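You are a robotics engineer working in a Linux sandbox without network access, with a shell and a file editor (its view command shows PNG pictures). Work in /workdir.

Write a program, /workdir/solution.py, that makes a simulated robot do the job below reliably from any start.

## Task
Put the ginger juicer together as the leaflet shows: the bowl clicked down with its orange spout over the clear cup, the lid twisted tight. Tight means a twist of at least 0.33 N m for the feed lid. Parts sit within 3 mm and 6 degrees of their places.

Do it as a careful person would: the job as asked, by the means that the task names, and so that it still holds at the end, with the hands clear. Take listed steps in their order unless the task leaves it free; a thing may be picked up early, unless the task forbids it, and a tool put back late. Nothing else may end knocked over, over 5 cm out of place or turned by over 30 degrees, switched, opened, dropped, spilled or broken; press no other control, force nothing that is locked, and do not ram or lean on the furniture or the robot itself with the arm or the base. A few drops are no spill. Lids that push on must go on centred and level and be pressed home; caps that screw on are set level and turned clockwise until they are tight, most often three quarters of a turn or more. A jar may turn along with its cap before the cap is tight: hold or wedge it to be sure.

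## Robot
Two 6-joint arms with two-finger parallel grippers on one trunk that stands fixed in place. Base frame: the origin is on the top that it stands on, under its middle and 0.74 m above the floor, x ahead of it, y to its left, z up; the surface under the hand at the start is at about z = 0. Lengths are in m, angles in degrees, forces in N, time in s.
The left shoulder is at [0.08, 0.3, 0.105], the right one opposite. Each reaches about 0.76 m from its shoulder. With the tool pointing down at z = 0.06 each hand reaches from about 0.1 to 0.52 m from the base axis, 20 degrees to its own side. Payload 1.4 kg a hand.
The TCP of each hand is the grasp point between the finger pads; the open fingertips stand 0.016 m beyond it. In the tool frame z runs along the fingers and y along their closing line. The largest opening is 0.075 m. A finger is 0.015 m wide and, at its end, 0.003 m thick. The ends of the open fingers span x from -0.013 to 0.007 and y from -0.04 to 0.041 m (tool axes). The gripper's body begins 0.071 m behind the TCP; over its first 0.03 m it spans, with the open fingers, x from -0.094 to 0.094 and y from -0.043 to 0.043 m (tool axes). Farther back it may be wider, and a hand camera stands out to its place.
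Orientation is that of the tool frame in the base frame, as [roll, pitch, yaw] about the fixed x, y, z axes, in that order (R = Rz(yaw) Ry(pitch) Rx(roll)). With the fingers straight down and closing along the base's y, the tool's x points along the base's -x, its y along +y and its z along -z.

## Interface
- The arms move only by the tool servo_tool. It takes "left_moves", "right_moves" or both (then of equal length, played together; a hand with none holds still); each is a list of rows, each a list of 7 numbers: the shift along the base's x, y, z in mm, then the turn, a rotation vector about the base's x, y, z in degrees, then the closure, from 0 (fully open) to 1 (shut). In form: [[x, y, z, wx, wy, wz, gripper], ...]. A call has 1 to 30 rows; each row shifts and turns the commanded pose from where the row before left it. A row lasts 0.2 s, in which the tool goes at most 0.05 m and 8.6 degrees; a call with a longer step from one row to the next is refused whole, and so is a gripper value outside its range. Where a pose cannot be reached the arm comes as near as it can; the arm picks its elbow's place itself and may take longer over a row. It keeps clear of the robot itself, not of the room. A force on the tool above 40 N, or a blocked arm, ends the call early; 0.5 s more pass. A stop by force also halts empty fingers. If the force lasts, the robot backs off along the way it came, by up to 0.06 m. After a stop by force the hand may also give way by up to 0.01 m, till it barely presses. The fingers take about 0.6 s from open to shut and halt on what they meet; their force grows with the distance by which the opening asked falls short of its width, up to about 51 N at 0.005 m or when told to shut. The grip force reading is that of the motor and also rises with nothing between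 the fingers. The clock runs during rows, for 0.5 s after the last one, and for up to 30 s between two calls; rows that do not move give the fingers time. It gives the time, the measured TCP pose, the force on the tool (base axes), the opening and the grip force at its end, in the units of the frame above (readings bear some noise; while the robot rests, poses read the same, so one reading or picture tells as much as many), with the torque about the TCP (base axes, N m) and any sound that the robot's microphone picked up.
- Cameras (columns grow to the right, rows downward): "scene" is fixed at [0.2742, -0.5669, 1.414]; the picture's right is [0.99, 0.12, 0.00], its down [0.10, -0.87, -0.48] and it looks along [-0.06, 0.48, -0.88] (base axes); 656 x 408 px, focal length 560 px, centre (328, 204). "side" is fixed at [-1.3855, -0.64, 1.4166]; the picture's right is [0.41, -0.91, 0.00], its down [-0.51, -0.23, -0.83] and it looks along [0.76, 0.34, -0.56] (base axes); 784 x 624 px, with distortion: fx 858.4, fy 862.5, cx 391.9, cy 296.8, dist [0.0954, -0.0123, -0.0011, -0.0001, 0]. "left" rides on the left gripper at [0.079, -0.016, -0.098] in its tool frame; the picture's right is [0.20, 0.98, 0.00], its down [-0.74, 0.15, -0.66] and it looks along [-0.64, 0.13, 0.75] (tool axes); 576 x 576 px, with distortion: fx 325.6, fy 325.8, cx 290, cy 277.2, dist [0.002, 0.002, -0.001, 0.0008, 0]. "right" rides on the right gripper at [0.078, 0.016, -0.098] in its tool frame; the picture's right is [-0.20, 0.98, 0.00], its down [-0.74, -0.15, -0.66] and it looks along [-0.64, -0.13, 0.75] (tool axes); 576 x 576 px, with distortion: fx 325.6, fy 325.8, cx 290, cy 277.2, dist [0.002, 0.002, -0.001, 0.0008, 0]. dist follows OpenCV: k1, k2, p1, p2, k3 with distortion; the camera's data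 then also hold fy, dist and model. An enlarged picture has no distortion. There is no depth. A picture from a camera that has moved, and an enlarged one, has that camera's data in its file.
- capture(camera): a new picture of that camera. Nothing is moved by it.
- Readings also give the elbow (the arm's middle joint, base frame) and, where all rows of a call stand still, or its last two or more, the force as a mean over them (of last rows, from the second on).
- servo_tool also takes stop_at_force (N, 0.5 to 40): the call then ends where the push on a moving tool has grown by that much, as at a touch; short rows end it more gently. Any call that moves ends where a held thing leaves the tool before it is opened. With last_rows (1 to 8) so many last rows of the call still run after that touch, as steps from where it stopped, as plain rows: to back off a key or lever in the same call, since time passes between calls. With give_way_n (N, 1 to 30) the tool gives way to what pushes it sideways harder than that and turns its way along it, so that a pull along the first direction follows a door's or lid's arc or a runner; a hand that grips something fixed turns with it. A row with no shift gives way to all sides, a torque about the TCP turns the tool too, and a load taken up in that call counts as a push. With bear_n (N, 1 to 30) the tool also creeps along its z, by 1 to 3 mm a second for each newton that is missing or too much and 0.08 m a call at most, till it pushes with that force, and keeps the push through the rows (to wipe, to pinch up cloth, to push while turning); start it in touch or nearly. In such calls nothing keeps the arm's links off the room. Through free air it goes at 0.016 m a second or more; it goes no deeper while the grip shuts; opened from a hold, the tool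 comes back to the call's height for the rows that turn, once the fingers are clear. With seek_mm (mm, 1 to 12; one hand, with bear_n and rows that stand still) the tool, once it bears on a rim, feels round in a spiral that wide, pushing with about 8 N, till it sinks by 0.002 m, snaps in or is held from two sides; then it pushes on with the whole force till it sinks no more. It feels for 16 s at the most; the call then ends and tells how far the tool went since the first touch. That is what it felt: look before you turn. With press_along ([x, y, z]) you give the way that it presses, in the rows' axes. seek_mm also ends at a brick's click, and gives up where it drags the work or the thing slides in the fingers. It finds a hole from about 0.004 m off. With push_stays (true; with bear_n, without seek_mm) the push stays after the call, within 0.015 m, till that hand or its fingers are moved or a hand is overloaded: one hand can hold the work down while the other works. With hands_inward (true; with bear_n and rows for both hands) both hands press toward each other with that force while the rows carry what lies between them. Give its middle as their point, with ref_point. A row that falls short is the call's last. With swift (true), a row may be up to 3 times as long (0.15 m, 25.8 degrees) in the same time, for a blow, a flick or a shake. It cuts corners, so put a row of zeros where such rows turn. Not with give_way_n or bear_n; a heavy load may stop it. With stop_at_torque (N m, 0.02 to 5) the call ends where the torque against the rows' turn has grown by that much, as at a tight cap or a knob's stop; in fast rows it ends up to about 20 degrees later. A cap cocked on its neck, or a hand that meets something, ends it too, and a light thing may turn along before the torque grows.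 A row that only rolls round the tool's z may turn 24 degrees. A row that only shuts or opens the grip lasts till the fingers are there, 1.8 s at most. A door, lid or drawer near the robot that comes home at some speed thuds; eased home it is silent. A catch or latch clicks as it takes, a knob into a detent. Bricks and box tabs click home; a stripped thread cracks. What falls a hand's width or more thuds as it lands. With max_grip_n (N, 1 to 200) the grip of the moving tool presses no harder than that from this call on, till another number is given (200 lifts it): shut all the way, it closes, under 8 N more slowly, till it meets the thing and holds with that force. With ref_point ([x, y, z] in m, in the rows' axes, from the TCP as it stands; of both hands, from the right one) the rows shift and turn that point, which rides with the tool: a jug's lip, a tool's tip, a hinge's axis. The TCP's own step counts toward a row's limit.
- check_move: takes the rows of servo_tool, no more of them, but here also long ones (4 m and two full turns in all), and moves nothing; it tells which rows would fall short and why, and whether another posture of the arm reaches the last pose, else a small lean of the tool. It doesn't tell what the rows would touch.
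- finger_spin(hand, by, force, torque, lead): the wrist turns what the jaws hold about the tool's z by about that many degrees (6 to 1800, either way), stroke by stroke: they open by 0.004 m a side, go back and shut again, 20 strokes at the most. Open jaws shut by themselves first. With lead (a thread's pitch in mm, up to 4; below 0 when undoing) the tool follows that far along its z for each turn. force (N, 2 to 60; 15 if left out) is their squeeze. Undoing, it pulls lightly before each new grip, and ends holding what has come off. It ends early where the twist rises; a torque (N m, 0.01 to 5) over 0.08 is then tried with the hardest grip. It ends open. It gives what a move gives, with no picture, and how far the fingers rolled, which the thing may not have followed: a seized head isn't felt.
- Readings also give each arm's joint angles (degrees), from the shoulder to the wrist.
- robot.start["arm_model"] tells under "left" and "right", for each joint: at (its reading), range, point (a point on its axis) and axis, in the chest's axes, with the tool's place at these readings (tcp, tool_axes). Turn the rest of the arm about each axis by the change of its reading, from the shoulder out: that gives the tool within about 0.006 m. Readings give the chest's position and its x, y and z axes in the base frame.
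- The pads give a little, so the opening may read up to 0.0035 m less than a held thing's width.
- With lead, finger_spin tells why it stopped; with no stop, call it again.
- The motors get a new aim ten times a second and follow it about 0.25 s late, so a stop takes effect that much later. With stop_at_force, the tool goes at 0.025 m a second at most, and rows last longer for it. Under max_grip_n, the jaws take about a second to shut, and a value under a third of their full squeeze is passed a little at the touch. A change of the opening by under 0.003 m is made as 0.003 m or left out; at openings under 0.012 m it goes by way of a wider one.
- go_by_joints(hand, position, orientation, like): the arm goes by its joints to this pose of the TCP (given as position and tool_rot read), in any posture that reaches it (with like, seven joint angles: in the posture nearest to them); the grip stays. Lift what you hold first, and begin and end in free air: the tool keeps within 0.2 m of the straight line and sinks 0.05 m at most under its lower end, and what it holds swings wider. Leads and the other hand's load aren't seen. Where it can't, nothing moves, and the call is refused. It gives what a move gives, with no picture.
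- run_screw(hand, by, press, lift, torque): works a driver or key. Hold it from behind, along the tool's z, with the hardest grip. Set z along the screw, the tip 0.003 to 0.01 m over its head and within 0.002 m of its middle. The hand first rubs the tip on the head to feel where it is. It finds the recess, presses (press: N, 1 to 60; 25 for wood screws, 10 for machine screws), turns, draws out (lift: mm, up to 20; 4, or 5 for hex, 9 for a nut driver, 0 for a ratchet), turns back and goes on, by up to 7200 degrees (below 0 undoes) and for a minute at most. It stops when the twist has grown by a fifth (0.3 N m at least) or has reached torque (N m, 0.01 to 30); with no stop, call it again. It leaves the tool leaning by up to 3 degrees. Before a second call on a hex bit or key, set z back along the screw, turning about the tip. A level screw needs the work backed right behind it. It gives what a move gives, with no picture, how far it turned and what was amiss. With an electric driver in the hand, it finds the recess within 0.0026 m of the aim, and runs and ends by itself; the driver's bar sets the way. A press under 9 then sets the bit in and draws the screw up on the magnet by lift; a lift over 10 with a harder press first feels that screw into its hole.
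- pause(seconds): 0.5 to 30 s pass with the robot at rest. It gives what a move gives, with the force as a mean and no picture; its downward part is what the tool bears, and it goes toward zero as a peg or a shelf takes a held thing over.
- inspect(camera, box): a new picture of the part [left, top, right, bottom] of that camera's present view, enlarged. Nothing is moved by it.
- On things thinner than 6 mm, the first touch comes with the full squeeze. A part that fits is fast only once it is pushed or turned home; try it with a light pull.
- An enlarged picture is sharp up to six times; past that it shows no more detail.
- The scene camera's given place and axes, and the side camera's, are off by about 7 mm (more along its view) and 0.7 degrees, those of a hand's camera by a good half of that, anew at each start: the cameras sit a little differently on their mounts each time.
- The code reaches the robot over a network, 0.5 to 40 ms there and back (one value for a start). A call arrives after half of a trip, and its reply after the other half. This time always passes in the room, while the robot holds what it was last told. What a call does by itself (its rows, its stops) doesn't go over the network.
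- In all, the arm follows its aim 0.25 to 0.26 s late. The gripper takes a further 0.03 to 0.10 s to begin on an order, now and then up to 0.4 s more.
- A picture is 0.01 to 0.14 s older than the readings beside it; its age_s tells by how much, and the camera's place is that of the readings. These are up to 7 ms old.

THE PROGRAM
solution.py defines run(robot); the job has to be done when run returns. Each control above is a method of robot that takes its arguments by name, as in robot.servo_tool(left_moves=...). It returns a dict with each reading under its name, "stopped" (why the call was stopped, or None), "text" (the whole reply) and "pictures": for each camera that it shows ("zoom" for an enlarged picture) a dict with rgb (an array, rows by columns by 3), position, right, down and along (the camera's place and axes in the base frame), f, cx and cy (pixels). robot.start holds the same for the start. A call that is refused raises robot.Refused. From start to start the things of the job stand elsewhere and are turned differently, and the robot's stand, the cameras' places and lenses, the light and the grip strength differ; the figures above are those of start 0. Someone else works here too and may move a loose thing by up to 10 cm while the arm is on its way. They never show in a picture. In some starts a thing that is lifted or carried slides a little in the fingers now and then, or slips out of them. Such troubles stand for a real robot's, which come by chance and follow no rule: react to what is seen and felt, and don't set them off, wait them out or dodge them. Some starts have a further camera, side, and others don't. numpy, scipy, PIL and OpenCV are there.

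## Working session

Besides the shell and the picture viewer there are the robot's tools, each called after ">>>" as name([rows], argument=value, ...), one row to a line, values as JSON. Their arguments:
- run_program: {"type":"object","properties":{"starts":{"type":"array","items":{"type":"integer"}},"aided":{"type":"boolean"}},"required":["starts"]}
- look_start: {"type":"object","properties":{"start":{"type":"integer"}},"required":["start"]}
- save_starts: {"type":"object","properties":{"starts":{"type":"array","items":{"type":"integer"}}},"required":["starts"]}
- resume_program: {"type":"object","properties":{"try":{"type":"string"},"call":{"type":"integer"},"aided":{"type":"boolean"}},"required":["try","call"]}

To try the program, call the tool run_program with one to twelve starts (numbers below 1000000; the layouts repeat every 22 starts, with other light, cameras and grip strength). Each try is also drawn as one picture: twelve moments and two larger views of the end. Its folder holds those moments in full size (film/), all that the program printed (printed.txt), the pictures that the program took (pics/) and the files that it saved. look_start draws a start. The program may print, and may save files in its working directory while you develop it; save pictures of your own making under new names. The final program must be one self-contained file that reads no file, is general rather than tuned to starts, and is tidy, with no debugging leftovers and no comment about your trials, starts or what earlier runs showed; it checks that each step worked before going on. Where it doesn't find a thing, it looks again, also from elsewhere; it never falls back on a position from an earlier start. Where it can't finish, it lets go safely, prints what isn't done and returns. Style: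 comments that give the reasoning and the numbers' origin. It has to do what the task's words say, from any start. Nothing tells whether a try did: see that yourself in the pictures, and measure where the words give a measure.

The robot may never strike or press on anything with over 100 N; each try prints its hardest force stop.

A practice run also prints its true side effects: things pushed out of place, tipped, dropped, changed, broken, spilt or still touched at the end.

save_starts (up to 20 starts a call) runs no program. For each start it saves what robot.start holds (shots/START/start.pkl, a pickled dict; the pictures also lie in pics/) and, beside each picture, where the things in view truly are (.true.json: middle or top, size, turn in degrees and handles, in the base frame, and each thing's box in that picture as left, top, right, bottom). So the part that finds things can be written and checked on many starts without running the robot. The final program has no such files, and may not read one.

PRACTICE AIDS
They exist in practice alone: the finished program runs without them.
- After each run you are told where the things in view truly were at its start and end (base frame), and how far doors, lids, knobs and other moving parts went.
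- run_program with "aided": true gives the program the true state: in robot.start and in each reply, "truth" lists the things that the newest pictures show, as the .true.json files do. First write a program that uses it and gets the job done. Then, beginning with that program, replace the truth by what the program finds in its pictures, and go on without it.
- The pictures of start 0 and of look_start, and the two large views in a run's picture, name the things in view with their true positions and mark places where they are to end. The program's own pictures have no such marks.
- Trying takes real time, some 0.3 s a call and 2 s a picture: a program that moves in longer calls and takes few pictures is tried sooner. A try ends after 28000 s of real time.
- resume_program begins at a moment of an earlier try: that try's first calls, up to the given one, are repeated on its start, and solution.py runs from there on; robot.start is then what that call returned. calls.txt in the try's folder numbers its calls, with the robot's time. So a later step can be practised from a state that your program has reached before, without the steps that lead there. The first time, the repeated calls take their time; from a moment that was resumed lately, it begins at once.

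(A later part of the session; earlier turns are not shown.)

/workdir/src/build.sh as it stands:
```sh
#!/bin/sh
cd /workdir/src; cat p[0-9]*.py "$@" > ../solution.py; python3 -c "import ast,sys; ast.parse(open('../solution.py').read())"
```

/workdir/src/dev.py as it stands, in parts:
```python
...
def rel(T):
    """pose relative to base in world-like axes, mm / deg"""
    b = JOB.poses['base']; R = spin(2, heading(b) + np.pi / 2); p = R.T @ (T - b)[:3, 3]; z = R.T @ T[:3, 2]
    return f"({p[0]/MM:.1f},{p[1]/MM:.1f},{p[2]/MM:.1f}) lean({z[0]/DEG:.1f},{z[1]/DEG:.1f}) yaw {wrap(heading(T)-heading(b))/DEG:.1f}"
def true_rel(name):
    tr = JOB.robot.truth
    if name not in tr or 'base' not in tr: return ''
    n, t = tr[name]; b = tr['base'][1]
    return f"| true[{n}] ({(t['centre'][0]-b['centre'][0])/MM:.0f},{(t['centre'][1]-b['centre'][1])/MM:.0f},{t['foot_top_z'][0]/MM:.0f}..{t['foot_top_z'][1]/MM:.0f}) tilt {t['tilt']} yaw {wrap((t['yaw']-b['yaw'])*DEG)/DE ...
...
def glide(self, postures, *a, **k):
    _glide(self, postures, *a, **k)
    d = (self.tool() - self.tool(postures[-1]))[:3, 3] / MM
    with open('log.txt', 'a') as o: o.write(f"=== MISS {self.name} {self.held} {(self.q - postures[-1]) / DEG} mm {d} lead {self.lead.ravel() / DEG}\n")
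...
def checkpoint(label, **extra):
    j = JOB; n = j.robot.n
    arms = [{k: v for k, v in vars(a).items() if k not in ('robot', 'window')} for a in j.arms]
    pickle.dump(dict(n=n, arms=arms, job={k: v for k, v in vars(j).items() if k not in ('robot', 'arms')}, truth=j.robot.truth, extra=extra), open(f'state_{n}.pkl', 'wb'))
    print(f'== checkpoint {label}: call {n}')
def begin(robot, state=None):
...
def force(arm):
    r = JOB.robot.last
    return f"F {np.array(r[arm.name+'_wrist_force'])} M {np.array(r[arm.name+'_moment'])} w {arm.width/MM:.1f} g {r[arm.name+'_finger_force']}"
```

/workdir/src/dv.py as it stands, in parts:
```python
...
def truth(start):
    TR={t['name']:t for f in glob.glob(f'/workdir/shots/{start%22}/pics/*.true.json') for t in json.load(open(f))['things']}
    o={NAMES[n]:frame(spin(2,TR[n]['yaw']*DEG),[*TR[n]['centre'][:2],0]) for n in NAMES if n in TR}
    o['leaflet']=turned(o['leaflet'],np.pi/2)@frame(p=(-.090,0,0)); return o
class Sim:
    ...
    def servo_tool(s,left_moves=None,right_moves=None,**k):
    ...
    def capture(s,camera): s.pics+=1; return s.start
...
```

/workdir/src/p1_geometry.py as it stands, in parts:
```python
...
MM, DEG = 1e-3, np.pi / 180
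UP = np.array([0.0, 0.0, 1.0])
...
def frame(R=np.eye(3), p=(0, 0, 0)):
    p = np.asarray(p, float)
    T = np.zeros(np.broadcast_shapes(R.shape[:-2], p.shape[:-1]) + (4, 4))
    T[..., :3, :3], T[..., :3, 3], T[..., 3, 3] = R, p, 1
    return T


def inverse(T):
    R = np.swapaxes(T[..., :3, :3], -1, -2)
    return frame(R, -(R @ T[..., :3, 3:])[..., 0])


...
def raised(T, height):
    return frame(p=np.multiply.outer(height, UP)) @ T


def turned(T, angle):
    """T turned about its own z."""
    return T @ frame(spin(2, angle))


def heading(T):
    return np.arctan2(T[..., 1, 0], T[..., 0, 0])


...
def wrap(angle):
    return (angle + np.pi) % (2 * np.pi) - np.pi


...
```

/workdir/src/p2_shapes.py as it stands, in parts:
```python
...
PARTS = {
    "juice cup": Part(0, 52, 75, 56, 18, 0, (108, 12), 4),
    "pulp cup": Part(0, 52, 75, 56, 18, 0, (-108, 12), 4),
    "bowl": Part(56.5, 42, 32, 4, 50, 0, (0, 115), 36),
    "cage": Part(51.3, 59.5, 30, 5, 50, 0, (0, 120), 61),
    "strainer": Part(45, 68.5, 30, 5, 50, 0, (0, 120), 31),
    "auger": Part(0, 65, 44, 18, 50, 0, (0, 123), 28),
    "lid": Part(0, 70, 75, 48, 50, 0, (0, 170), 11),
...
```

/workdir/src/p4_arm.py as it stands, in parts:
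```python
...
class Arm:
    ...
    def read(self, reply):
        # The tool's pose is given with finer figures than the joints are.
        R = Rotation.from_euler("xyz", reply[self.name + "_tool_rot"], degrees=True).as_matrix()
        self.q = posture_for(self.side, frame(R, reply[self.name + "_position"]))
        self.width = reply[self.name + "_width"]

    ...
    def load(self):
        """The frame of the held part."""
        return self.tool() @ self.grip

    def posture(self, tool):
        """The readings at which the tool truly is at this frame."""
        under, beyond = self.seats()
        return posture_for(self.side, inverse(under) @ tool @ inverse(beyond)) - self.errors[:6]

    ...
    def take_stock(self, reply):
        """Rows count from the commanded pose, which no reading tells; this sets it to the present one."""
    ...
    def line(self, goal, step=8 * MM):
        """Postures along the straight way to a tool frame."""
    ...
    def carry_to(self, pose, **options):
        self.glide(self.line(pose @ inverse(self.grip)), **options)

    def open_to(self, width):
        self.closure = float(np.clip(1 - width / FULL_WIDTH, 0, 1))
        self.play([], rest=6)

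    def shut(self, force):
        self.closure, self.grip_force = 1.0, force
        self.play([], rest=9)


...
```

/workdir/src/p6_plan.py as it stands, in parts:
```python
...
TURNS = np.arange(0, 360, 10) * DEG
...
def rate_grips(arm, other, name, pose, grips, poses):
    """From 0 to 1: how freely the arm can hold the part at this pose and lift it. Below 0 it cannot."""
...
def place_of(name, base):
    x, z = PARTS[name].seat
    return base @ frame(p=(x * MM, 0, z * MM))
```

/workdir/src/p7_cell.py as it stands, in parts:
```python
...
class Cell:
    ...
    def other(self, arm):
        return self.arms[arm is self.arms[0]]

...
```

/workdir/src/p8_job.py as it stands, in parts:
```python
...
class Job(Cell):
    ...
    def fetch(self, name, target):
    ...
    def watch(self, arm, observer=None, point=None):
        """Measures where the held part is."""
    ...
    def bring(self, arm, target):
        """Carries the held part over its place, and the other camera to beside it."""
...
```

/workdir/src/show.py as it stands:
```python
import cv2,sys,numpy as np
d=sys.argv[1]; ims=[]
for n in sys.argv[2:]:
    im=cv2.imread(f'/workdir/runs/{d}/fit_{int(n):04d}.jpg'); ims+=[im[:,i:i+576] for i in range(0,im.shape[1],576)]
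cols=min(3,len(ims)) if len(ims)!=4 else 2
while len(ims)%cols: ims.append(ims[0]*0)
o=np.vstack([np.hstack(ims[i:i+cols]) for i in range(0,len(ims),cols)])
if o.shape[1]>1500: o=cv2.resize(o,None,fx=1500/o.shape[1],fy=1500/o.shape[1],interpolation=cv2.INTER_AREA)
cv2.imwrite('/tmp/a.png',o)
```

```bash
cd /workdir/runs; cat 025_start25/printed.txt | cut -c1-170 | sed -n '5,40p'
```

```text
  [407] watch auger (-1.4,-1.2,148.5) lean(0.4,0.4) yaw 110.0 sup 0.71/1.4 moved 0.5mm 0.1d base:0.54/0.4 | true[407] (-1,-1,147..231) tilt 1 yaw 26
  [411] watch auger (0.2,0.1,145.1) lean(-0.3,-0.0) yaw 109.8 sup 0.74/1.4 moved 0.4mm 0.3d base:0.53/0.5 | true[411] (0,0,144..227) tilt 0 yaw 26
a 0 (0.3,-0.8,143.0) lean(-0.1,0.2) yaw 109.8 F [-3.9 -3.7 -2.1] M [ 0.12 -0.12 -0.08] w 16.8 g 50.4
      auger | true[413] (0,0,144..227) tilt 0 yaw 26 [0.33, 0.045, 0.186]
a 4 (-0.7,-0.0,143.9) lean(0.0,-0.2) yaw 106.0 F [4.3 3.4 4.2] M [0.   0.04 0.14] w 16.8 g 50.1
      auger | true[415] (0,0,144..227) tilt 1 yaw 22 [0.33, 0.045, 0.185]
a 8 (-1.2,0.1,143.0) lean(0.4,-0.0) yaw 101.9 F [-3.2 -5.8 -3. ] M [ 0.08 -0.05  0.08] w 16.8 g 49.9
      auger | true[417] (0,0,144..227) tilt 1 yaw 18 [0.33, 0.045, 0.185]
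a 12 (-1.2,-0.2,143.4) lean(0.3,-0.0) yaw 98.3 F [-1.1 -3.  -3.7] M [ 0.22 -0.16  0.07] w 16.8 g 49.6
      auger | true[419] (0,0,144..227) tilt 1 yaw 14 [0.33, 0.045, 0.185]
a 16 (-1.4,-0.6,133.6) lean(1.1,1.0) yaw 94.1 F [-0.6 -4.3 -4.4] M [ 0.22 -0.15  0.07] w 16.8 g 49.9
      auger | true[421] (1,0,134..218) tilt 2 yaw 10 [0.331, 0.045, 0.176]
h 12 (-0.2,0.0,132.9) lean(0.3,0.2) yaw 93.9 F [5.4 6.3 3.3] M [-0.08  0.1   0.06] w 16.8 g 50.4
  [425] watch auger (-0.5,0.4,133.1) lean(0.5,-0.1) yaw 93.9 sup 0.79/1.1 moved 0.5mm 0.4d base:0.53/0.5 | true[425] (0,0,132..215) tilt 1 yaw 10
h 4 (-0.3,0.1,125.4) lean(0.2,-0.2) yaw 94.2 F [5.8 6.4 4.1] M [-0.06  0.14  0.  ] w 16.8 g 50.4
  [429] watch auger (2.7,2.0,126.7) lean(0.3,-0.3) yaw 94.3 sup 0.34/0.6 moved 3.9mm 0.1d base:0.50/0.5 | true[429] (0,0,124..207) tilt 0 yaw 10
h -3 (2.4,2.2,126.5) lean(-0.9,-0.9) yaw 93.8 F [5.7 5.6 4.9] M [-0.25  0.18  0.06] w 16.8 g 49.9
  [433] watch auger (3.3,2.4,126.8) lean(-1.1,-0.9) yaw 93.7 sup 0.37/0.6 moved 1.1mm 0.2d base:0.49/0.5 | true[433] (0,0,124..207) tilt 1 yaw 10
      auger | true[435] (0,0,124..206) tilt 0 yaw 9 [0.33, 0.045, 0.165]
      auger | true[437] (0,0,124..206) tilt 0 yaw 9 [0.33, 0.045, 0.165]
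== checkpoint auger: call 441
```

```bash
cd /workdir/src; sed -i 's/"auger": Part(0, 65, 44, 18, 50, 0, (0, 123), 28)/"auger": Part(0, 65, 44, 18, 50, 0, (0, 124), 27)/' p2_shapes.py; cat > x2.py <<'E'
def peek(job, obs, *names):
    job.robot.capture(camera=obs.name)
    for n in names: print('     ', n, true_rel(n), job.robot.truth[n][1]['centre'])
def run(robot):
    job, extra = begin(robot, '/workdir/runs/025_start25/state_441.pkl')
    name = 'lid'; job.poses['auger'] = place_of('auger', job.poses['base'])
    target = place_of(name, job.poses['base'])
    arm = job.fetch(name, target); print(force(arm))
    target = job.bring(arm, target); obs = job.other(arm)
    checkpoint(name + ' over', target=target)
    pt = raised(target, PARTS[name].mouth * MM)[:3, 3] + 0.02 * UP
    for h in (45, 35, 25, 16, 10, 5, 0, -5):
        arm.carry_to(raised(target, h * MM), learn=h > 12); print('h', h, rel(arm.load()), force(arm))
        job.watch(arm, obs, pt)
        if h == 16: job.robot.inspect(camera=obs.name, box=[200, 50, 400, 250])
    checkpoint(name + ' on', target=target)
    rest = {o: T for o, T in job.poses.items() if o != name}
    print(rate_grips(arm, obs, name, target, turned(arm.grip, -TURNS), rest))
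E
./build.sh dev.py x2.py
```

```text
(no output)
```

>>> resume_program(try="025_start25", call=441, aided=true)

```text
start 25: the program ran to its end; ended at 822 s after 51 calls; force stops 0; side effects: sj lid is still touched; picture: runs/026_start25/film.png
truly, at the start (base frame, m): pulp cup middle [0.102, -0.172, 0.04], turned -23.0 degrees; juice cup middle [0.161, 0.034, 0.04], turned -139.0 degrees; wiper cage middle [0.253, 0.343, 0.035], turned 155.0 degrees; cone strainer middle [0.27, -0.205, 0.04], turned -90.0 degrees; juicer auger middle [0.464, -0.098, 0.041], turned -85.0 degrees; juicer pusher middle [0.155, 0.16, 0.042], turned -96.0 degrees; juicer bowl middle [0.418, 0.3, 0.033], turned -82.0 degrees; feed lid middle [0.419, -0.233, 0.05], turned -67.0 degrees; drip pan middle [0.281, -0.496, 0.015], turned -65.0 degrees; cross bar middle [0.44, -0.52, 0.012], turned -87.0 degrees; juicer base middle [0.33, 0.045, 0.076], turned -90.0 degrees; juicer leaflet middle [0.619, 0.045, 0.133], turned -90.0 degrees; honey press frame middle [0.33, -0.705, 0.08], turned -90.0 degrees
truly, at the end (base frame, m): pulp cup middle [0.331, 0.151, 0.055], turned -3.0 degrees; juice cup middle [0.33, -0.063, 0.052], turned -67.0 degrees; wiper cage middle [0.329, 0.046, 0.155], turned 62.0 degrees; cone strainer middle [0.33, 0.045, 0.16], turned -81.0 degrees; juicer auger middle [0.33, 0.045, 0.165], turned -81.0 degrees; juicer pusher middle [0.155, 0.16, 0.042], turned -96.0 degrees; juicer bowl middle [0.33, 0.046, 0.148], turned -91.0 degrees; feed lid middle [0.333, 0.048, 0.228], turned -16.0 degrees; juicer base middle [0.33, 0.045, 0.076], turned -90.0 degrees; juicer leaflet middle [0.619, 0.045, 0.133], turned -90.0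 degrees
oved 1.6mm 0.5d  | true[450] (89,-278,0..100) tilt 0 yaw 23
width 47.6
  [455] watch lid (84.8,-277.8,113.4) lean(0.8,0.3) yaw 89.8 sup 0.61/0.7 moved 0.3mm 0.2d  | true[455] (85,-277,110..214) tilt 1 yaw 23
F [-4.1 -0.7 -6.7] M [ 0.04 -0.11 -0.07] w 47.6 g 49.8
== checkpoint lid over: call 459
h 45 (0.0,-2.6,213.4) lean(0.3,0.5) yaw 139.7 F [4.6 6.4 6.8] M [-0.11  0.11  0.04] w 47.6 g 49.6
  [463] watch lid (-1.2,-2.1,212.0) lean(0.3,0.6) yaw 139.7 sup 0.52/1.6 moved 1.9mm 0.1d base:0.51/0.2 | true[463] (0,-2,210..313) tilt 1 yaw 73
h 35 (-2.0,-0.7,203.5) lean(0.4,0.2) yaw 140.2 F [4.3 7.4 7.2] M [-0.1   0.09 -0.08] w 47.6 g 50.1
  [467] watch lid (-1.5,-1.0,203.5) lean(0.4,0.2) yaw 140.2 sup 0.52/1.6 moved 0.5mm 0.0d base:0.50/0.2 | true[467] (0,-1,202..304) tilt 1 yaw 73
h 25 (-0.9,0.4,194.6) lean(0.0,0.2) yaw 140.1 F [5.4 5.6 7.6] M [-0.1   0.12  0.08] w 47.6 g 49.8
  [471] watch lid (-0.2,-0.1,194.7) lean(-0.0,0.1) yaw 140.1 sup 0.53/1.6 moved 0.9mm 0.1d base:0.51/0.2 | true[471] (2,-1,193..295) tilt 0 yaw 73
h 16 (-0.6,-0.2,185.6) lean(0.3,0.1) yaw 139.9 F [5.2 6.9 6.2] M [-0.1   0.07  0.09] w 47.6 g 50.2
  [475] watch lid (-0.7,-0.2,185.6) lean(0.3,0.2) yaw 139.9 sup 0.57/1.6 moved 0.2mm 0.0d base:0.50/0.2 | true[475] (1,-1,184..286) tilt 1 yaw 73
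h 10 (-0.0,-1.2,180.5) lean(-0.2,-0.2) yaw 139.9 F [4.2 5.5 5.6] M [-0.05  0.13  0.02] w 47.6 g 50.3
  [480] watch lid (-0.6,-0.8,180.3) lean(-0.1,-0.3) yaw 139.9 sup 0.59/1.6 moved 0.7mm 0.1d base:0.52/0.2 | true[480] (1,-2,179..280) tilt 0 yaw 73
h 5 (1.9,4.3,178.9) lean(-0.5,-1.0) yaw 140.0 F [2.  3.1 7.7] M [-0.27  0.32 -0.01] w 47.6 g 50.0
  [484] watch lid (0.7,2.2,179.9) lean(0.6,0.1) yaw 140.1 sup 0.59/1.6 moved 2.8mm 1.6d base:0.52/0.2 | true[484] (3,2,178..281) tilt 1 yaw 73
h 0 (0.5,2.4,182.6) lean(-1.4,-1.5) yaw 140.0 F [3.8 4.4 7.6] M [-0.27  0.25  0.07] w 47.6 g 49.8
  [488] watch lid (0.5,2.2,182.1) lean(-1.2,-1.5) yaw 140.0 sup 0.59/1.6 moved 0.6mm 0.2d base:0.51/0.2 | true[488] (1,0,179..283) tilt 2 yaw 73
h -5 (5.8,7.4,178.1) lean(-1.7,-2.4) yaw 140.0 F [0.4 0.6 6.9] M [-0.24  0.32  0.04] w 47.6 g 49.3
  [492] watch lid (0.5,2.5,178.8) lean(1.6,1.2) yaw 140.0 sup 0.55/1.6 moved 7.4mm 4.8d base:0.52/0.2 | true[492] (3,3,175..282) tilt 2 yaw 74
== checkpoint lid on: call 492
[ 1.    1.    1.    1.    0.87  0.12 -9.1  -9.1  -9.1  -9.1  -9.1  -9.1  -9.1  -9.1  -9.1  -9.1  -9.1  -9.1  -9.1  -9.1  -9.1  -9.1  -9.1  -9.1  -9.1  -9.1  -9.1  -9.1  -9.1  -9.1  -9.1  -9.1   0.33
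  0.88  1.    1.  ]
```

```bash
cd /workdir/runs; cat 026_start25/printed.txt | cut -c1-170 | head -14
```

```text
plan lid right 1.5991683232210128 45.0
  [445] look_again lid (88.6,-277.0,0.2) lean(-0.1,0.1) yaw 89.6 sup 0.90/1.0 moved 0.7mm 0.2d  | true[445] (89,-278,0..100) tilt 0 yaw 23
  [450] take lid (89.6,-277.3,1.1) lean(-0.4,0.3) yaw 89.6 sup 0.81/0.6 moved 1.6mm 0.5d  | true[450] (89,-278,0..100) tilt 0 yaw 23
width 47.6
  [455] watch lid (84.8,-277.8,113.4) lean(0.8,0.3) yaw 89.8 sup 0.61/0.7 moved 0.3mm 0.2d  | true[455] (85,-277,110..214) tilt 1 yaw 23
F [-4.1 -0.7 -6.7] M [ 0.04 -0.11 -0.07] w 47.6 g 49.8
== checkpoint lid over: call 459
h 45 (0.0,-2.6,213.4) lean(0.3,0.5) yaw 139.7 F [4.6 6.4 6.8] M [-0.11  0.11  0.04] w 47.6 g 49.6
  [463] watch lid (-1.2,-2.1,212.0) lean(0.3,0.6) yaw 139.7 sup 0.52/1.6 moved 1.9mm 0.1d base:0.51/0.2 | true[463] (0,-2,210..313) tilt 1 yaw 73
h 35 (-2.0,-0.7,203.5) lean(0.4,0.2) yaw 140.2 F [4.3 7.4 7.2] M [-0.1   0.09 -0.08] w 47.6 g 50.1
  [467] watch lid (-1.5,-1.0,203.5) lean(0.4,0.2) yaw 140.2 sup 0.52/1.6 moved 0.5mm 0.0d base:0.50/0.2 | true[467] (0,-1,202..304) tilt 1 yaw 73
h 25 (-0.9,0.4,194.6) lean(0.0,0.2) yaw 140.1 F [5.4 5.6 7.6] M [-0.1   0.12  0.08] w 47.6 g 49.8
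  [471] watch lid (-0.2,-0.1,194.7) lean(-0.0,0.1) yaw 140.1 sup 0.53/1.6 moved 0.9mm 0.1d base:0.51/0.2 | true[471] (2,-1,193..295) tilt 0 yaw 73
h 16 (-0.6,-0.2,185.6) lean(0.3,0.1) yaw 139.9 F [5.2 6.9 6.2] M [-0.1   0.07  0.09] w 47.6 g 50.2
```

```bash
cd /workdir/src; python3 show.py 026_start25 475 480 492; ls ../runs/026_start25/pics | tail -12
```

```text
542_right.json
542_right.png
543_zoom.json
543_zoom.png
546_right.json
546_right.png
547_zoom.json
547_zoom.png
551_right.json
551_right.png
552_zoom.json
552_zoom.png
```

View /tmp/a.png

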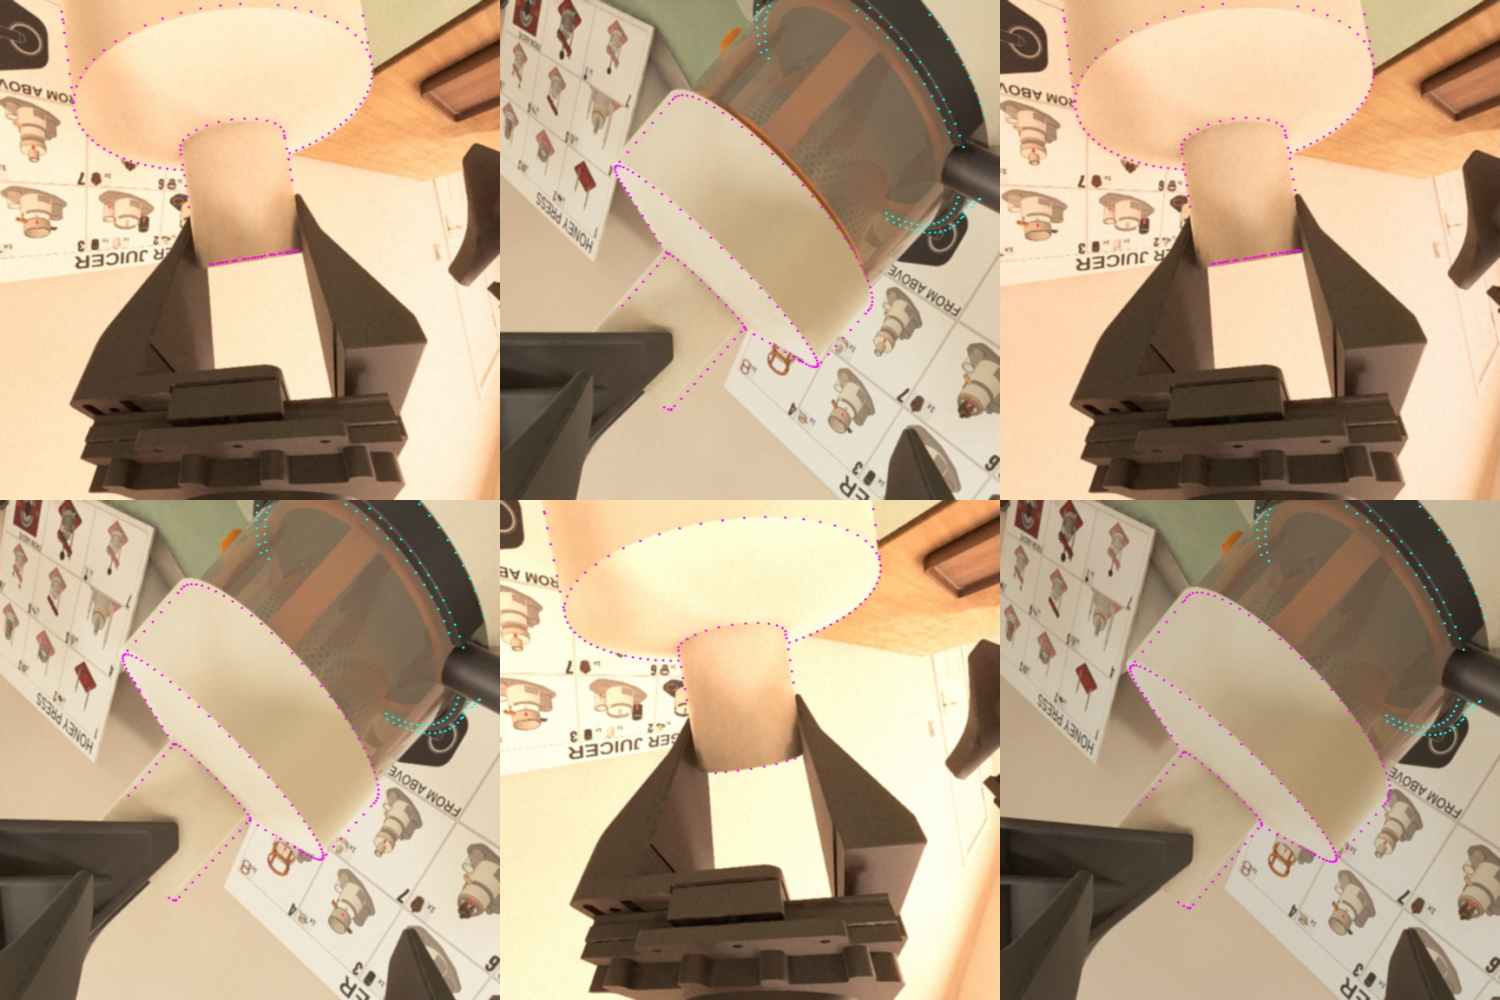

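```bash
cd /workdir/src; cat > x2.py <<'E'
def peek(job, obs, *names):
    job.robot.capture(camera=obs.name)
    for n in names: print('     ', n, true_rel(n), job.robot.truth[n][1]['centre'])
def run(robot):
    job, extra = begin(robot, '/workdir/runs/026_start25/state_459.pkl')
    name = 'lid'; arm = job.arms[1]; obs = job.other(arm); target = extra['target']
    pt = raised(target, PARTS[name].mouth * MM)[:3, 3] + 0.02 * UP
    for h in (45, 35, 25, 16, 10):
        arm.carry_to(raised(target, h * MM), learn=h > 12)
        job.watch(arm, obs, pt)
    print('before', arm.command / DEG, arm.q / DEG)
    r = job.robot.servo_tool(right_moves=[[0, 0, 0, 0, 0, 0, 1]] * 5, bear_n=8, seek_mm=5, press_along=[0, 0, -1], max_grip_n=50)
    arm.read(r); print([l for l in r['text'].splitlines() if not l.startswith(('left', 'chest', 'truth'))]); print(r.keys())
    peek(job, obs, 'lid', 'bowl')
    job.watch(arm, obs, pt)
    arm.take_stock(r); print(rel(arm.load()), force(arm)); peek(job, obs, 'lid')
    checkpoint(name + ' on', target=target)
E
./build.sh dev.py x2.py
```

```text
(no output)
```

>>> resume_program(try="026_start25", call=459, aided=true)

```text
start 25: the program ran to its end; ended at 834 s after 27 calls; force stops 0; side effects: sj lid is still touched; picture: runs/027_start25/film.png
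truly, at the start (base frame, m): pulp cup middle [0.102, -0.172, 0.04], turned -23.0 degrees; juice cup middle [0.161, 0.034, 0.04], turned -139.0 degrees; wiper cage middle [0.253, 0.343, 0.035], turned 155.0 degrees; cone strainer middle [0.27, -0.205, 0.04], turned -90.0 degrees; juicer auger middle [0.464, -0.098, 0.041], turned -85.0 degrees; juicer pusher middle [0.155, 0.16, 0.042], turned -96.0 degrees; juicer bowl middle [0.418, 0.3, 0.033], turned -82.0 degrees; feed lid middle [0.419, -0.233, 0.05], turned -67.0 degrees; drip pan middle [0.281, -0.496, 0.015], turned -65.0 degrees; cross bar middle [0.44, -0.52, 0.012], turned -87.0 degrees; juicer base middle [0.33, 0.045, 0.076], turned -90.0 degrees; juicer leaflet middle [0.619, 0.045, 0.133], turned -90.0 degrees; honey press frame middle [0.33, -0.705, 0.08], turned -90.0 degrees
truly, at the end (base frame, m): pulp cup middle [0.331, 0.151, 0.055], turned -3.0 degrees; juice cup middle [0.33, -0.063, 0.052], turned -67.0 degrees; wiper cage middle [0.329, 0.046, 0.155], turned 62.0 degrees; cone strainer middle [0.33, 0.045, 0.16], turned -81.0 degrees; juicer auger middle [0.33, 0.045, 0.165], turned -81.0 degrees; juicer pusher middle [0.155, 0.16, 0.042], turned -96.0 degrees; juicer bowl middle [0.33, 0.046, 0.148], turned -91.0 degrees; feed lid middle [0.335, 0.049, 0.227], turned -17.0 degrees; juicer base middle [0.33, 0.045, 0.076], turned -90.0 degrees; juicer leaflet middle [0.619, 0.045, 0.133], turned -90.0 degrees
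  [463] watch lid (-1.2,-2.2,212.0) lean(0.3,0.6) yaw 139.7 sup 0.52/1.6 moved 2.1mm 0.2d base:0.50/0.2 | true[463] (0,-2,210..313) tilt 1 yaw 73
  [467] watch lid (-1.0,-0.9,203.7) lean(0.4,0.2) yaw 140.3 sup 0.52/1.6 moved 0.6mm 0.0d base:0.51/0.2 | true[467] (0,-1,202..304) tilt 1 yaw 73
  [471] watch lid (-0.8,-1.0,194.8) lean(0.3,0.2) yaw 139.9 sup 0.53/1.6 moved 1.1mm 0.1d base:0.50/0.2 | true[471] (1,-1,193..295) tilt 1 yaw 73
  [475] watch lid (-0.2,-0.1,185.9) lean(0.1,-0.1) yaw 139.9 sup 0.57/1.6 moved 0.1mm 0.0d base:0.51/0.2 | true[475] (1,-1,184..286) tilt 0 yaw 73
  [479] watch lid (-0.4,-0.8,180.5) lean(0.0,-0.1) yaw 139.9 sup 0.58/1.6 moved 0.6mm 0.1d base:0.50/0.2 | true[479] (1,-1,179..280) tilt 0 yaw 73
before [52.5   6.5  72.31 49.45 92.36  4.66] [52.46  7.81 71.9  51.66 91.57  5.26]
['time: 831.8', 'right_position: [0.3316, 0.0519, 0.2727]', 'right_tool_rot: [172.0, 63.1, -138.6]', 'right_wrist_force: [-0.2, 1.3, 12.7]', 'right_mean force: [0.85, -0.32, 9.56]', 'right_moment: [-0.25, 0.26, -0.11]', 'right_width: 0.0476', 'right_finger_force: 50.0', 'right_joint angles: [52.6, -3.8, 0.0, 95.8, 24.6, 92.0, 5.0]', 'right_elbow: [0.062, -0.2981, 0.3681]', "right joints allow a turn about the tool's z of: [110.0, -120.0]", 'the right tool went since the first touch: [0.0055, 0.0058, -0.0025]']
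dict_keys(['stopped', 'text', 'time', 'left_position', 'left_tool_rot', 'left_wrist_force', 'left_mean force', 'left_moment', 'left_width', 'left_finger_force', 'left_joint angles', 'left_elbow', 'right_position', 'right_tool_rot', 'right_wrist_force', 'right_mean force', 'right_moment', 'right_width', 'right_finger_force', 'right_joint angles', 'right_elbow', "right joints allow a turn about the tool's z of", 'the right tool went since the first touch', 'chest position', 'chest axes', 'truth', 'pictures'])
      lid | true[481] (5,4,171..284) tilt 4 yaw 73 [0.335, 0.049, 0.227]
      bowl | true[481] (0,1,115..181) tilt 0 yaw -1 [0.33, 0.046, 0.148]
  [484] watch lid (19.6,19.6,178.5) lean(-4.9,-7.5) yaw 140.0 sup 0.08/1.8 moved 3.5mm 5.9d base:0.52/0.2 | true[484] (5,4,171..283) tilt 4 yaw 73
(20.8,20.3,181.1) lean(-5.2,-7.7) yaw 139.8 F [0.9 1.7 2.1] M [-0.09  0.14  0.  ] w 47.6 g 50.4
      lid | true[486] (5,4,171..284) tilt 4 yaw 73 [0.335, 0.049, 0.227]
== checkpoint lid on: call 486
```

```bash
cd /workdir/src; cat > x2.py <<'E'
def peek(job, obs, *names):
    job.robot.capture(camera=obs.name)
    for n in names: print('     ', n, true_rel(n), job.robot.truth[n][1]['centre'])
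def run(robot):
    job, extra = begin(robot, '/workdir/runs/026_start25/state_459.pkl')
    name = 'lid'; arm = job.arms[1]; obs = job.other(arm); target = frame(p=(-1.3 * MM, 1.8 * MM, 0)) @ extra['target']
    pt = raised(target, PARTS[name].mouth * MM)[:3, 3] + 0.02 * UP
    for h in (45, 35, 25, 16, 10):
        arm.carry_to(raised(target, h * MM), learn=h > 12)
        job.watch(arm, obs, pt)
    arm.held = None; arm.open_to(70 * MM); peek(job, obs, 'lid')
    job.robot.pause(seconds=2); peek(job, obs, 'lid')
    checkpoint(name + ' on', target=target)
    z = job.robot.truth['lid'][1]['centre'][2] - 0.05
    seat = frame(target[:3, :3], [*target[:2, 3], z])
    for stroke in range(3):
        arm.glide(arm.line(turned(seat, 20 * DEG) @ inverse(arm.grip)) if stroke == 0 else arm.posture(turned(seat, np.arange(-30, 41, 5) * DEG) @ inverse(arm.grip)))
        if stroke == 0: arm.glide(arm.posture(turned(seat, np.arange(20, 41, 5) * DEG) @ inverse(arm.grip)))
        arm.shut(50); arm.held = name; peek(job, obs, 'lid')
        for a in range(40, -40, -20):
            arm.glide(arm.posture(turned(seat, np.arange(a - 4, a - 21, -4) * DEG) @ inverse(arm.grip)), learn=False, push=3)
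            print('a', a - 20, rel(arm.load()), force(arm)); peek(job, obs, 'lid')
        arm.held = None; arm.open_to(70 * MM); peek(job, obs, 'lid')
E
./build.sh dev.py x2.py
```

```text
(no output)
```

>>> resume_program(try="026_start25", call=459, aided=true)

```text
start 25: the program crashed; ended at 878 s after 62 calls; force stops 0; side effects: sj lid is still touched; picture: runs/028_start25/film.png
truly, at the start (base frame, m): pulp cup middle [0.102, -0.172, 0.04], turned -23.0 degrees; juice cup middle [0.161, 0.034, 0.04], turned -139.0 degrees; wiper cage middle [0.253, 0.343, 0.035], turned 155.0 degrees; cone strainer middle [0.27, -0.205, 0.04], turned -90.0 degrees; juicer auger middle [0.464, -0.098, 0.041], turned -85.0 degrees; juicer pusher middle [0.155, 0.16, 0.042], turned -96.0 degrees; juicer bowl middle [0.418, 0.3, 0.033], turned -82.0 degrees; feed lid middle [0.419, -0.233, 0.05], turned -67.0 degrees; drip pan middle [0.281, -0.496, 0.015], turned -65.0 degrees; cross bar middle [0.44, -0.52, 0.012], turned -87.0 degrees; juicer base middle [0.33, 0.045, 0.076], turned -90.0 degrees; juicer leaflet middle [0.619, 0.045, 0.133], turned -90.0 degrees; honey press frame middle [0.33, -0.705, 0.08], turned -90.0 degrees
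truly, at the end (base frame, m): pulp cup middle [0.334, 0.148, 0.055], turned -5.0 degrees; juice cup middle [0.326, -0.065, 0.052], turned -68.0 degrees; wiper cage middle [0.329, 0.042, 0.155], turned 60.0 degrees; cone strainer middle [0.33, 0.042, 0.16], turned -83.0 degrees; juicer pusher middle [0.155, 0.16, 0.042], turned -96.0 degrees; juicer bowl middle [0.33, 0.043, 0.148], turned -93.0 degrees; feed lid middle [0.33, 0.043, 0.221], turned -109.0 degrees; juicer base middle [0.33, 0.043, 0.076], turned -92.0 degrees; juicer leaflet middle [0.619, 0.045, 0.133], turned -90.0 degrees
21]
a 0 (6.9,12.5,177.2) lean(-2.3,-0.9) yaw 143.3 F [7.8 4.9 3.2] M [-0.15 -0.03  0.77] w 46.1 g 44.5
      lid | true[504] (0,0,171..271) tilt 0 yaw -17 [0.33, 0.045, 0.221]
a -20 (16.7,13.1,177.4) lean(-2.7,-0.9) yaw 121.0 F [ 1.1 -4.7 -0.6] M [-0.15  0.04  0.64] w 44.7 g 49.4
      lid | true[506] (0,0,171..271) tilt 0 yaw -17 [0.33, 0.045, 0.221]
a -40 (25.1,9.0,178.4) lean(-3.1,-1.4) yaw 99.1 F [ 6.3 -8.1 -1.4] M [0.15 0.09 0.74] w 41.8 g 46.2
      lid | true[508] (0,0,171..271) tilt 0 yaw -17 [0.33, 0.045, 0.221]
      lid | true[510] (0,0,171..271) tilt 0 yaw -17 [0.33, 0.045, 0.221]
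      lid | true[513] (0,0,171..271) tilt 0 yaw -17 [0.33, 0.045, 0.221]
a 20 (0.9,10.4,177.1) lean(-1.8,-0.9) yaw 164.0 F [8.2 5.3 7.6] M [-0.1   0.08  0.89] w 46.7 g 44.8
      lid | true[515] (0,0,171..271) tilt 0 yaw -17 [0.33, 0.045, 0.221]
a 0 (8.8,15.0,177.7) lean(-2.5,-1.2) yaw 143.1 F [7.9 5.6 3.1] M [-0.02 -0.04  0.72] w 45.5 g 49.3
      lid | true[517] (0,0,171..271) tilt 0 yaw -17 [0.33, 0.045, 0.221]
a -20 (19.3,14.9,177.6) lean(-2.7,-1.2) yaw 121.2 F [ 2.5 -5.4  0.4] M [0.14 0.13 0.91] w 42.9 g 47.2
      lid | true[519] (0,0,171..271) tilt 0 yaw -17 [0.33, 0.044, 0.221]
  [520] STOPPED stopped in row 8 (right hand): the held thing left the tool; the commanded pose is now the measured one
Traceback (most recent call last):
  File "solution.py", line 1534, in run
    arm.glide(arm.posture(turned(seat, np.arange(a - 4, a - 21, -4) * DEG) @ inverse(arm.grip)), learn=False, push=3)
    ~~~~~~~~~^^^^^^^^^^^^^^^^^^^^^^^^^^^^^^^^^^^^^^^^^^^^^^^^^^^^^^^^^^^^^^^^^^^^^^^^^^^^^^^^^^^^^^^^^^^^^^^^^^^^^^^^
  File "solution.py", line 1489, in glide
    _glide(self, postures, *a, **k)
    ~~~~~~^^^^^^^^^^^^^^^^^^^^^^^^^
  File "solution.py", line 771, in glide
    self.play(np.vstack([path[0] + lead[0], path[1:] + lead]), rest)
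    ~~~~~~~~~^^^^^^^^^^^^^^^^^^^^^^^^^^^^^^^^^^^^^^^^^^^^^^^^^^^^^^^
  File "solution.py", line 1485, in play
    return _play(self, commands, *a, **k)
  File "solution.py", line 744, in play
    raise Trouble(f"the {self.name} arm was stopped: {reply['stopped'] or 'out of reach'}")
<run_path>.Trouble: the right arm was stopped: stopped in row 8 (right hand): the held thing left the tool; the commanded pose is now the measured one
```

```bash
cd /workdir/runs; cat 028_start25/printed.txt | cut -c1-150 | head -20
```

```text
  [463] watch lid (-2.7,0.7,212.3) lean(0.2,0.6) yaw 139.9 sup 0.52/1.6 moved 1.2mm 0.2d base:0.50/0.2 | true[463] (-1,0,210..313) tilt 1 yaw 73
  [467] watch lid (-2.5,0.7,203.3) lean(0.3,0.3) yaw 140.0 sup 0.52/1.6 moved 0.8mm 0.0d base:0.50/0.2 | true[467] (-1,1,202..304) tilt 1 yaw 73
  [471] watch lid (-2.6,0.8,194.7) lean(0.2,0.2) yaw 139.9 sup 0.53/1.6 moved 0.1mm 0.1d base:0.52/0.2 | true[471] (-1,1,193..295) tilt 1 yaw 73
  [475] watch lid (-3.9,3.7,185.5) lean(0.4,-0.3) yaw 140.4 sup 0.57/1.6 moved 0.2mm 0.1d base:0.53/0.2 | true[475] (-2,3,184..286) tilt 1 yaw 74
  [479] watch lid (-2.6,1.5,181.6) lean(0.0,-0.2) yaw 139.9 sup 0.56/1.6 moved 0.8mm 0.0d base:0.51/0.2 | true[479] (-2,1,181..282) tilt 0 yaw 73
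      lid | true[481] (0,0,175..275) tilt 0 yaw 73 [0.33, 0.045, 0.225]
      lid | true[483] (0,0,175..275) tilt 0 yaw 73 [0.33, 0.045, 0.225]
== checkpoint lid on: call 483
      lid | true[487] (0,0,175..275) tilt 0 yaw 73 [0.33, 0.045, 0.225]
a 20 (-2.2,5.1,176.7) lean(-0.3,-0.4) yaw 160.3 F [5.5 5.  8.1] M [-0.14  0.12  0.11] w 46.7 g 49.4
      lid | true[489] (0,0,174..274) tilt 0 yaw 54 [0.33, 0.045, 0.224]
a 0 (-1.1,4.5,175.7) lean(-0.2,-0.3) yaw 140.4 F [6.  5.7 7.5] M [-0.13  0.09  0.12] w 46.7 g 50.1
      lid | true[491] (0,0,173..273) tilt 0 yaw 34 [0.33, 0.045, 0.223]
a -20 (-0.0,3.8,174.2) lean(-0.0,-0.1) yaw 120.4 F [-1.6 -6.   0.5] M [-0.01  0.04  0.11] w 46.7 g 50.0
      lid | true[493] (0,0,172..273) tilt 0 yaw 14 [0.33, 0.045, 0.222]
a -40 (0.8,2.7,173.6) lean(-0.1,-0.0) yaw 100.6 F [ 0.5 -9.6 -0.3] M [0.07 0.08 0.37] w 46.7 g 49.1
      lid | true[495] (0,0,172..272) tilt 0 yaw -5 [0.33, 0.045, 0.222]
      lid | true[497] (0,0,172..272) tilt 0 yaw -5 [0.33, 0.045, 0.222]
      lid | true[500] (0,0,172..272) tilt 0 yaw -5 [0.33, 0.045, 0.222]
a 20 (-0.9,6.2,177.3) lean(-1.2,-0.9) yaw 164.2 F [8.9 1.7 8.3] M [-0.05  0.39  1.16] w 46.7 g 47.0
```

```bash
cd /workdir/src; grep -c heard ../runs/028_start25/log.txt
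cat > x2.py <<'E'
def peek(job, obs, *names):
    job.robot.capture(camera=obs.name)
    for n in names: print('     ', n, true_rel(n), job.robot.truth[n][1]['centre'])
def run(robot):
    job, extra = begin(robot, '/workdir/runs/026_start25/state_459.pkl')
    name = 'lid'; arm = job.arms[1]; obs = job.other(arm); t0 = frame(p=(-1.3 * MM, 1.3 * MM, 0)) @ extra['target']
    pt = raised(t0, PARTS[name].mouth * MM)[:3, 3] + 0.02 * UP
    import io, contextlib
    for dx, dy in ((3, 0), (0, -3), (-3, 0), (0, 3.5), (2.5, 2.5), (-3, -3), (0, 0)):
        target = frame(p=(dx * MM, dy * MM, 0)) @ t0
        with contextlib.redirect_stdout(io.StringIO()):
          for h in (32, 25, 18, 12):
            arm.carry_to(raised(target, h * MM), learn=h < 30)
            job.watch(arm, obs, pt)
        print(dx, dy, 'held', rel(arm.load()), true_rel('lid'))
        arm.held = None; arm.open_to(70 * MM); peek(job, obs, 'lid')
        if (dx, dy) == (0, 0): break
        arm.shut(50); arm.held = name
        arm.carry_to(raised(t0, 25 * MM))
        with contextlib.redirect_stdout(io.StringIO()): job.watch(arm, obs, pt)
    seat = raised(t0, 5 * MM)
    checkpoint('lid on', target=seat)
    for stroke in range(3):
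        arm.glide(arm.posture(turned(seat, np.arange(0 if stroke == 0 else a, 46, 5) * DEG) @ inverse(arm.grip)))
        arm.shut(50); arm.held = name; peek(job, obs, 'lid')
        try:
            arm.play_opts = dict(stop_at_torque=0.5)
            path = arm.posture(turned(seat, np.arange(43, -46, -2) * DEG) @ inverse(arm.grip))
            _p = Arm.play
            Arm.play = lambda s, c, rest=0: _p(s, c, rest, stop_at_torque=0.5)
            arm.take_stock = lambda reply: setattr(arm, 'command', arm.q.copy())
            arm.glide(path, learn=False, push=3)
        except Trouble as e: print(e)
        Arm.play = _p
        a = wrap(heading(arm.load()) - heading(seat)) / DEG
        print('a', a, rel(arm.load()), force(arm)); peek(job, obs, 'lid', 'base')
        arm.held = None; arm.open_to(70 * MM); peek(job, obs, 'lid')
E
./build.sh dev.py x2.py
```

```text
0
```

>>> resume_program(try="026_start25", call=459, aided=true)

```text
start 25: the program ran to its end; ended at 998 s after 180 calls; force stops 0; side effects: none; picture: runs/029_start25/film.png
truly, at the start (base frame, m): pulp cup middle [0.102, -0.172, 0.04], turned -23.0 degrees; juice cup middle [0.161, 0.034, 0.04], turned -139.0 degrees; wiper cage middle [0.253, 0.343, 0.035], turned 155.0 degrees; cone strainer middle [0.27, -0.205, 0.04], turned -90.0 degrees; juicer auger middle [0.464, -0.098, 0.041], turned -85.0 degrees; juicer pusher middle [0.155, 0.16, 0.042], turned -96.0 degrees; juicer bowl middle [0.418, 0.3, 0.033], turned -82.0 degrees; feed lid middle [0.419, -0.233, 0.05], turned -67.0 degrees; drip pan middle [0.281, -0.496, 0.015], turned -65.0 degrees; cross bar middle [0.44, -0.52, 0.012], turned -87.0 degrees; juicer base middle [0.33, 0.045, 0.076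], turned -90.0 degrees; juicer leaflet middle [0.619, 0.045, 0.133], turned -90.0 degrees; honey press frame middle [0.33, -0.705, 0.08], turned -90.0 degrees
truly, at the end (base frame, m): pulp cup middle [0.331, 0.151, 0.055], turned -3.0 degrees; juice cup middle [0.33, -0.063, 0.052], turned -67.0 degrees; wiper cage middle [0.329, 0.044, 0.155], turned 61.0 degrees; cone strainer middle [0.33, 0.045, 0.16], turned -81.0 degrees; juicer pusher middle [0.155, 0.16, 0.042], turned -96.0 degrees; juicer bowl middle [0.33, 0.046, 0.148], turned -91.0 degrees; feed lid middle [0.33, 0.045, 0.224], turned -47.0 degrees; juicer base middle [0.33, 0.045, 0.076], turned -90.0 degrees; juicer leaflet middle [0.619, 0.045, 0.133], turned -90.0 degrees
3 0 held (1.2,0.7,180.9) lean(0.3,0.2) yaw 140.0 | true[475] (3,0,179..281) tilt 1 yaw 73
      lid | true[477] (4,0,174..282) tilt 3 yaw 73 [0.334, 0.045, 0.228]
0 -3 held (-1.0,-1.5,181.9) lean(-0.1,-0.2) yaw 139.8 | true[498] (0,-2,181..282) tilt 0 yaw 73
      lid | true[500] (0,0,175..275) tilt 0 yaw 73 [0.33, 0.045, 0.225]
-3 0 held (-4.1,1.9,182.1) lean(-0.2,-0.2) yaw 140.1 | true[521] (-3,1,181..281) tilt 0 yaw 73
      lid | true[523] (0,0,175..275) tilt 0 yaw 73 [0.33, 0.045, 0.225]
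0 3.5 held (-2.1,2.3,177.0) lean(-0.4,-0.2) yaw 140.0 | true[544] (0,0,175..275) tilt 0 yaw 74
      lid | true[546] (0,0,175..275) tilt 0 yaw 74 [0.33, 0.045, 0.225]
2.5 2.5 held (-1.8,1.7,176.7) lean(-0.4,-0.3) yaw 139.9 | true[567] (0,0,175..275) tilt 0 yaw 74
      lid | true[569] (0,0,175..275) tilt 0 yaw 74 [0.33, 0.045, 0.225]
-3 -3 held (-1.2,0.9,176.3) lean(-0.4,0.1) yaw 140.3 | true[590] (0,0,175..275) tilt 0 yaw 74
      lid | true[592] (0,0,175..275) tilt 0 yaw 74 [0.33, 0.045, 0.225]
0 0 held (-1.5,1.3,176.1) lean(-0.3,-0.3) yaw 140.1 | true[613] (0,0,175..275) tilt 0 yaw 74
      lid | true[615] (0,0,175..275) tilt 0 yaw 74 [0.33, 0.045, 0.225]
== checkpoint lid on: call 615
      lid | true[618] (0,0,175..275) tilt 0 yaw 74 [0.33, 0.045, 0.225]
a -44.630515503746935 (-6.5,0.8,166.6) lean(1.7,0.8) yaw 95.4 F [-1.4 -6.4 -3.9] M [0.07 0.04 0.08] w 0.0 g 33.0
      lid | true[621] (0,0,175..275) tilt 0 yaw 73 [0.33, 0.045, 0.225]
      base | true[621] (0,0,0..151) tilt 0 yaw 0 [0.33, 0.045, 0.076]
      lid | true[623] (0,0,175..275) tilt 0 yaw 60 [0.33, 0.045, 0.225]
      lid | true[626] (0,0,175..275) tilt 0 yaw 60 [0.33, 0.045, 0.225]
a -44.476084147233415 (-6.2,1.7,165.9) lean(1.6,0.6) yaw 95.5 F [-0.3 -2.6 -1.2] M [0.11 0.01 0.13] w 0.0 g 38.8
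      lid | true[629] (0,0,174..274) tilt 0 yaw 59 [0.33, 0.045, 0.224]
      base | true[629] (0,0,0..151) tilt 0 yaw 0 [0.33, 0.045, 0.076]
      lid | true[631] (0,0,174..274) tilt 0 yaw 47 [0.33, 0.045, 0.224]
      lid | true[634] (0,0,174..274) tilt 0 yaw 47 [0.33, 0.045, 0.224]
a -44.64412925626967 (-6.2,2.7,166.7) lean(1.4,0.5) yaw 95.4 F [-0.3 -2.2  0. ] M [0.05 0.04 0.08] w 0.0 g 37.4
      lid | true[637] (0,0,174..274) tilt 0 yaw 47 [0.33, 0.045, 0.224]
      base | true[637] (0,0,0..151) tilt 0 yaw 0 [0.33, 0.045, 0.076]
      lid | true[639] (0,0,174..274) tilt 0 yaw 43 [0.33, 0.045, 0.224]
```

```bash
cd /workdir/runs; cat 029_start25/printed.txt | cut -c1-150 | head -18
```

```text
3 0 held (1.2,0.7,180.9) lean(0.3,0.2) yaw 140.0 | true[475] (3,0,179..281) tilt 1 yaw 73
      lid | true[477] (4,0,174..282) tilt 3 yaw 73 [0.334, 0.045, 0.228]
0 -3 held (-1.0,-1.5,181.9) lean(-0.1,-0.2) yaw 139.8 | true[498] (0,-2,181..282) tilt 0 yaw 73
      lid | true[500] (0,0,175..275) tilt 0 yaw 73 [0.33, 0.045, 0.225]
-3 0 held (-4.1,1.9,182.1) lean(-0.2,-0.2) yaw 140.1 | true[521] (-3,1,181..281) tilt 0 yaw 73
      lid | true[523] (0,0,175..275) tilt 0 yaw 73 [0.33, 0.045, 0.225]
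0 3.5 held (-2.1,2.3,177.0) lean(-0.4,-0.2) yaw 140.0 | true[544] (0,0,175..275) tilt 0 yaw 74
      lid | true[546] (0,0,175..275) tilt 0 yaw 74 [0.33, 0.045, 0.225]
2.5 2.5 held (-1.8,1.7,176.7) lean(-0.4,-0.3) yaw 139.9 | true[567] (0,0,175..275) tilt 0 yaw 74
      lid | true[569] (0,0,175..275) tilt 0 yaw 74 [0.33, 0.045, 0.225]
-3 -3 held (-1.2,0.9,176.3) lean(-0.4,0.1) yaw 140.3 | true[590] (0,0,175..275) tilt 0 yaw 74
      lid | true[592] (0,0,175..275) tilt 0 yaw 74 [0.33, 0.045, 0.225]
0 0 held (-1.5,1.3,176.1) lean(-0.3,-0.3) yaw 140.1 | true[613] (0,0,175..275) tilt 0 yaw 74
      lid | true[615] (0,0,175..275) tilt 0 yaw 74 [0.33, 0.045, 0.225]
== checkpoint lid on: call 615
      lid | true[618] (0,0,175..275) tilt 0 yaw 74 [0.33, 0.045, 0.225]
a -44.630515503746935 (-6.5,0.8,166.6) lean(1.7,0.8) yaw 95.4 F [-1.4 -6.4 -3.9] M [0.07 0.04 0.08] w 0.0 g 33.0
      lid | true[621] (0,0,175..275) tilt 0 yaw 73 [0.33, 0.045, 0.225]
```

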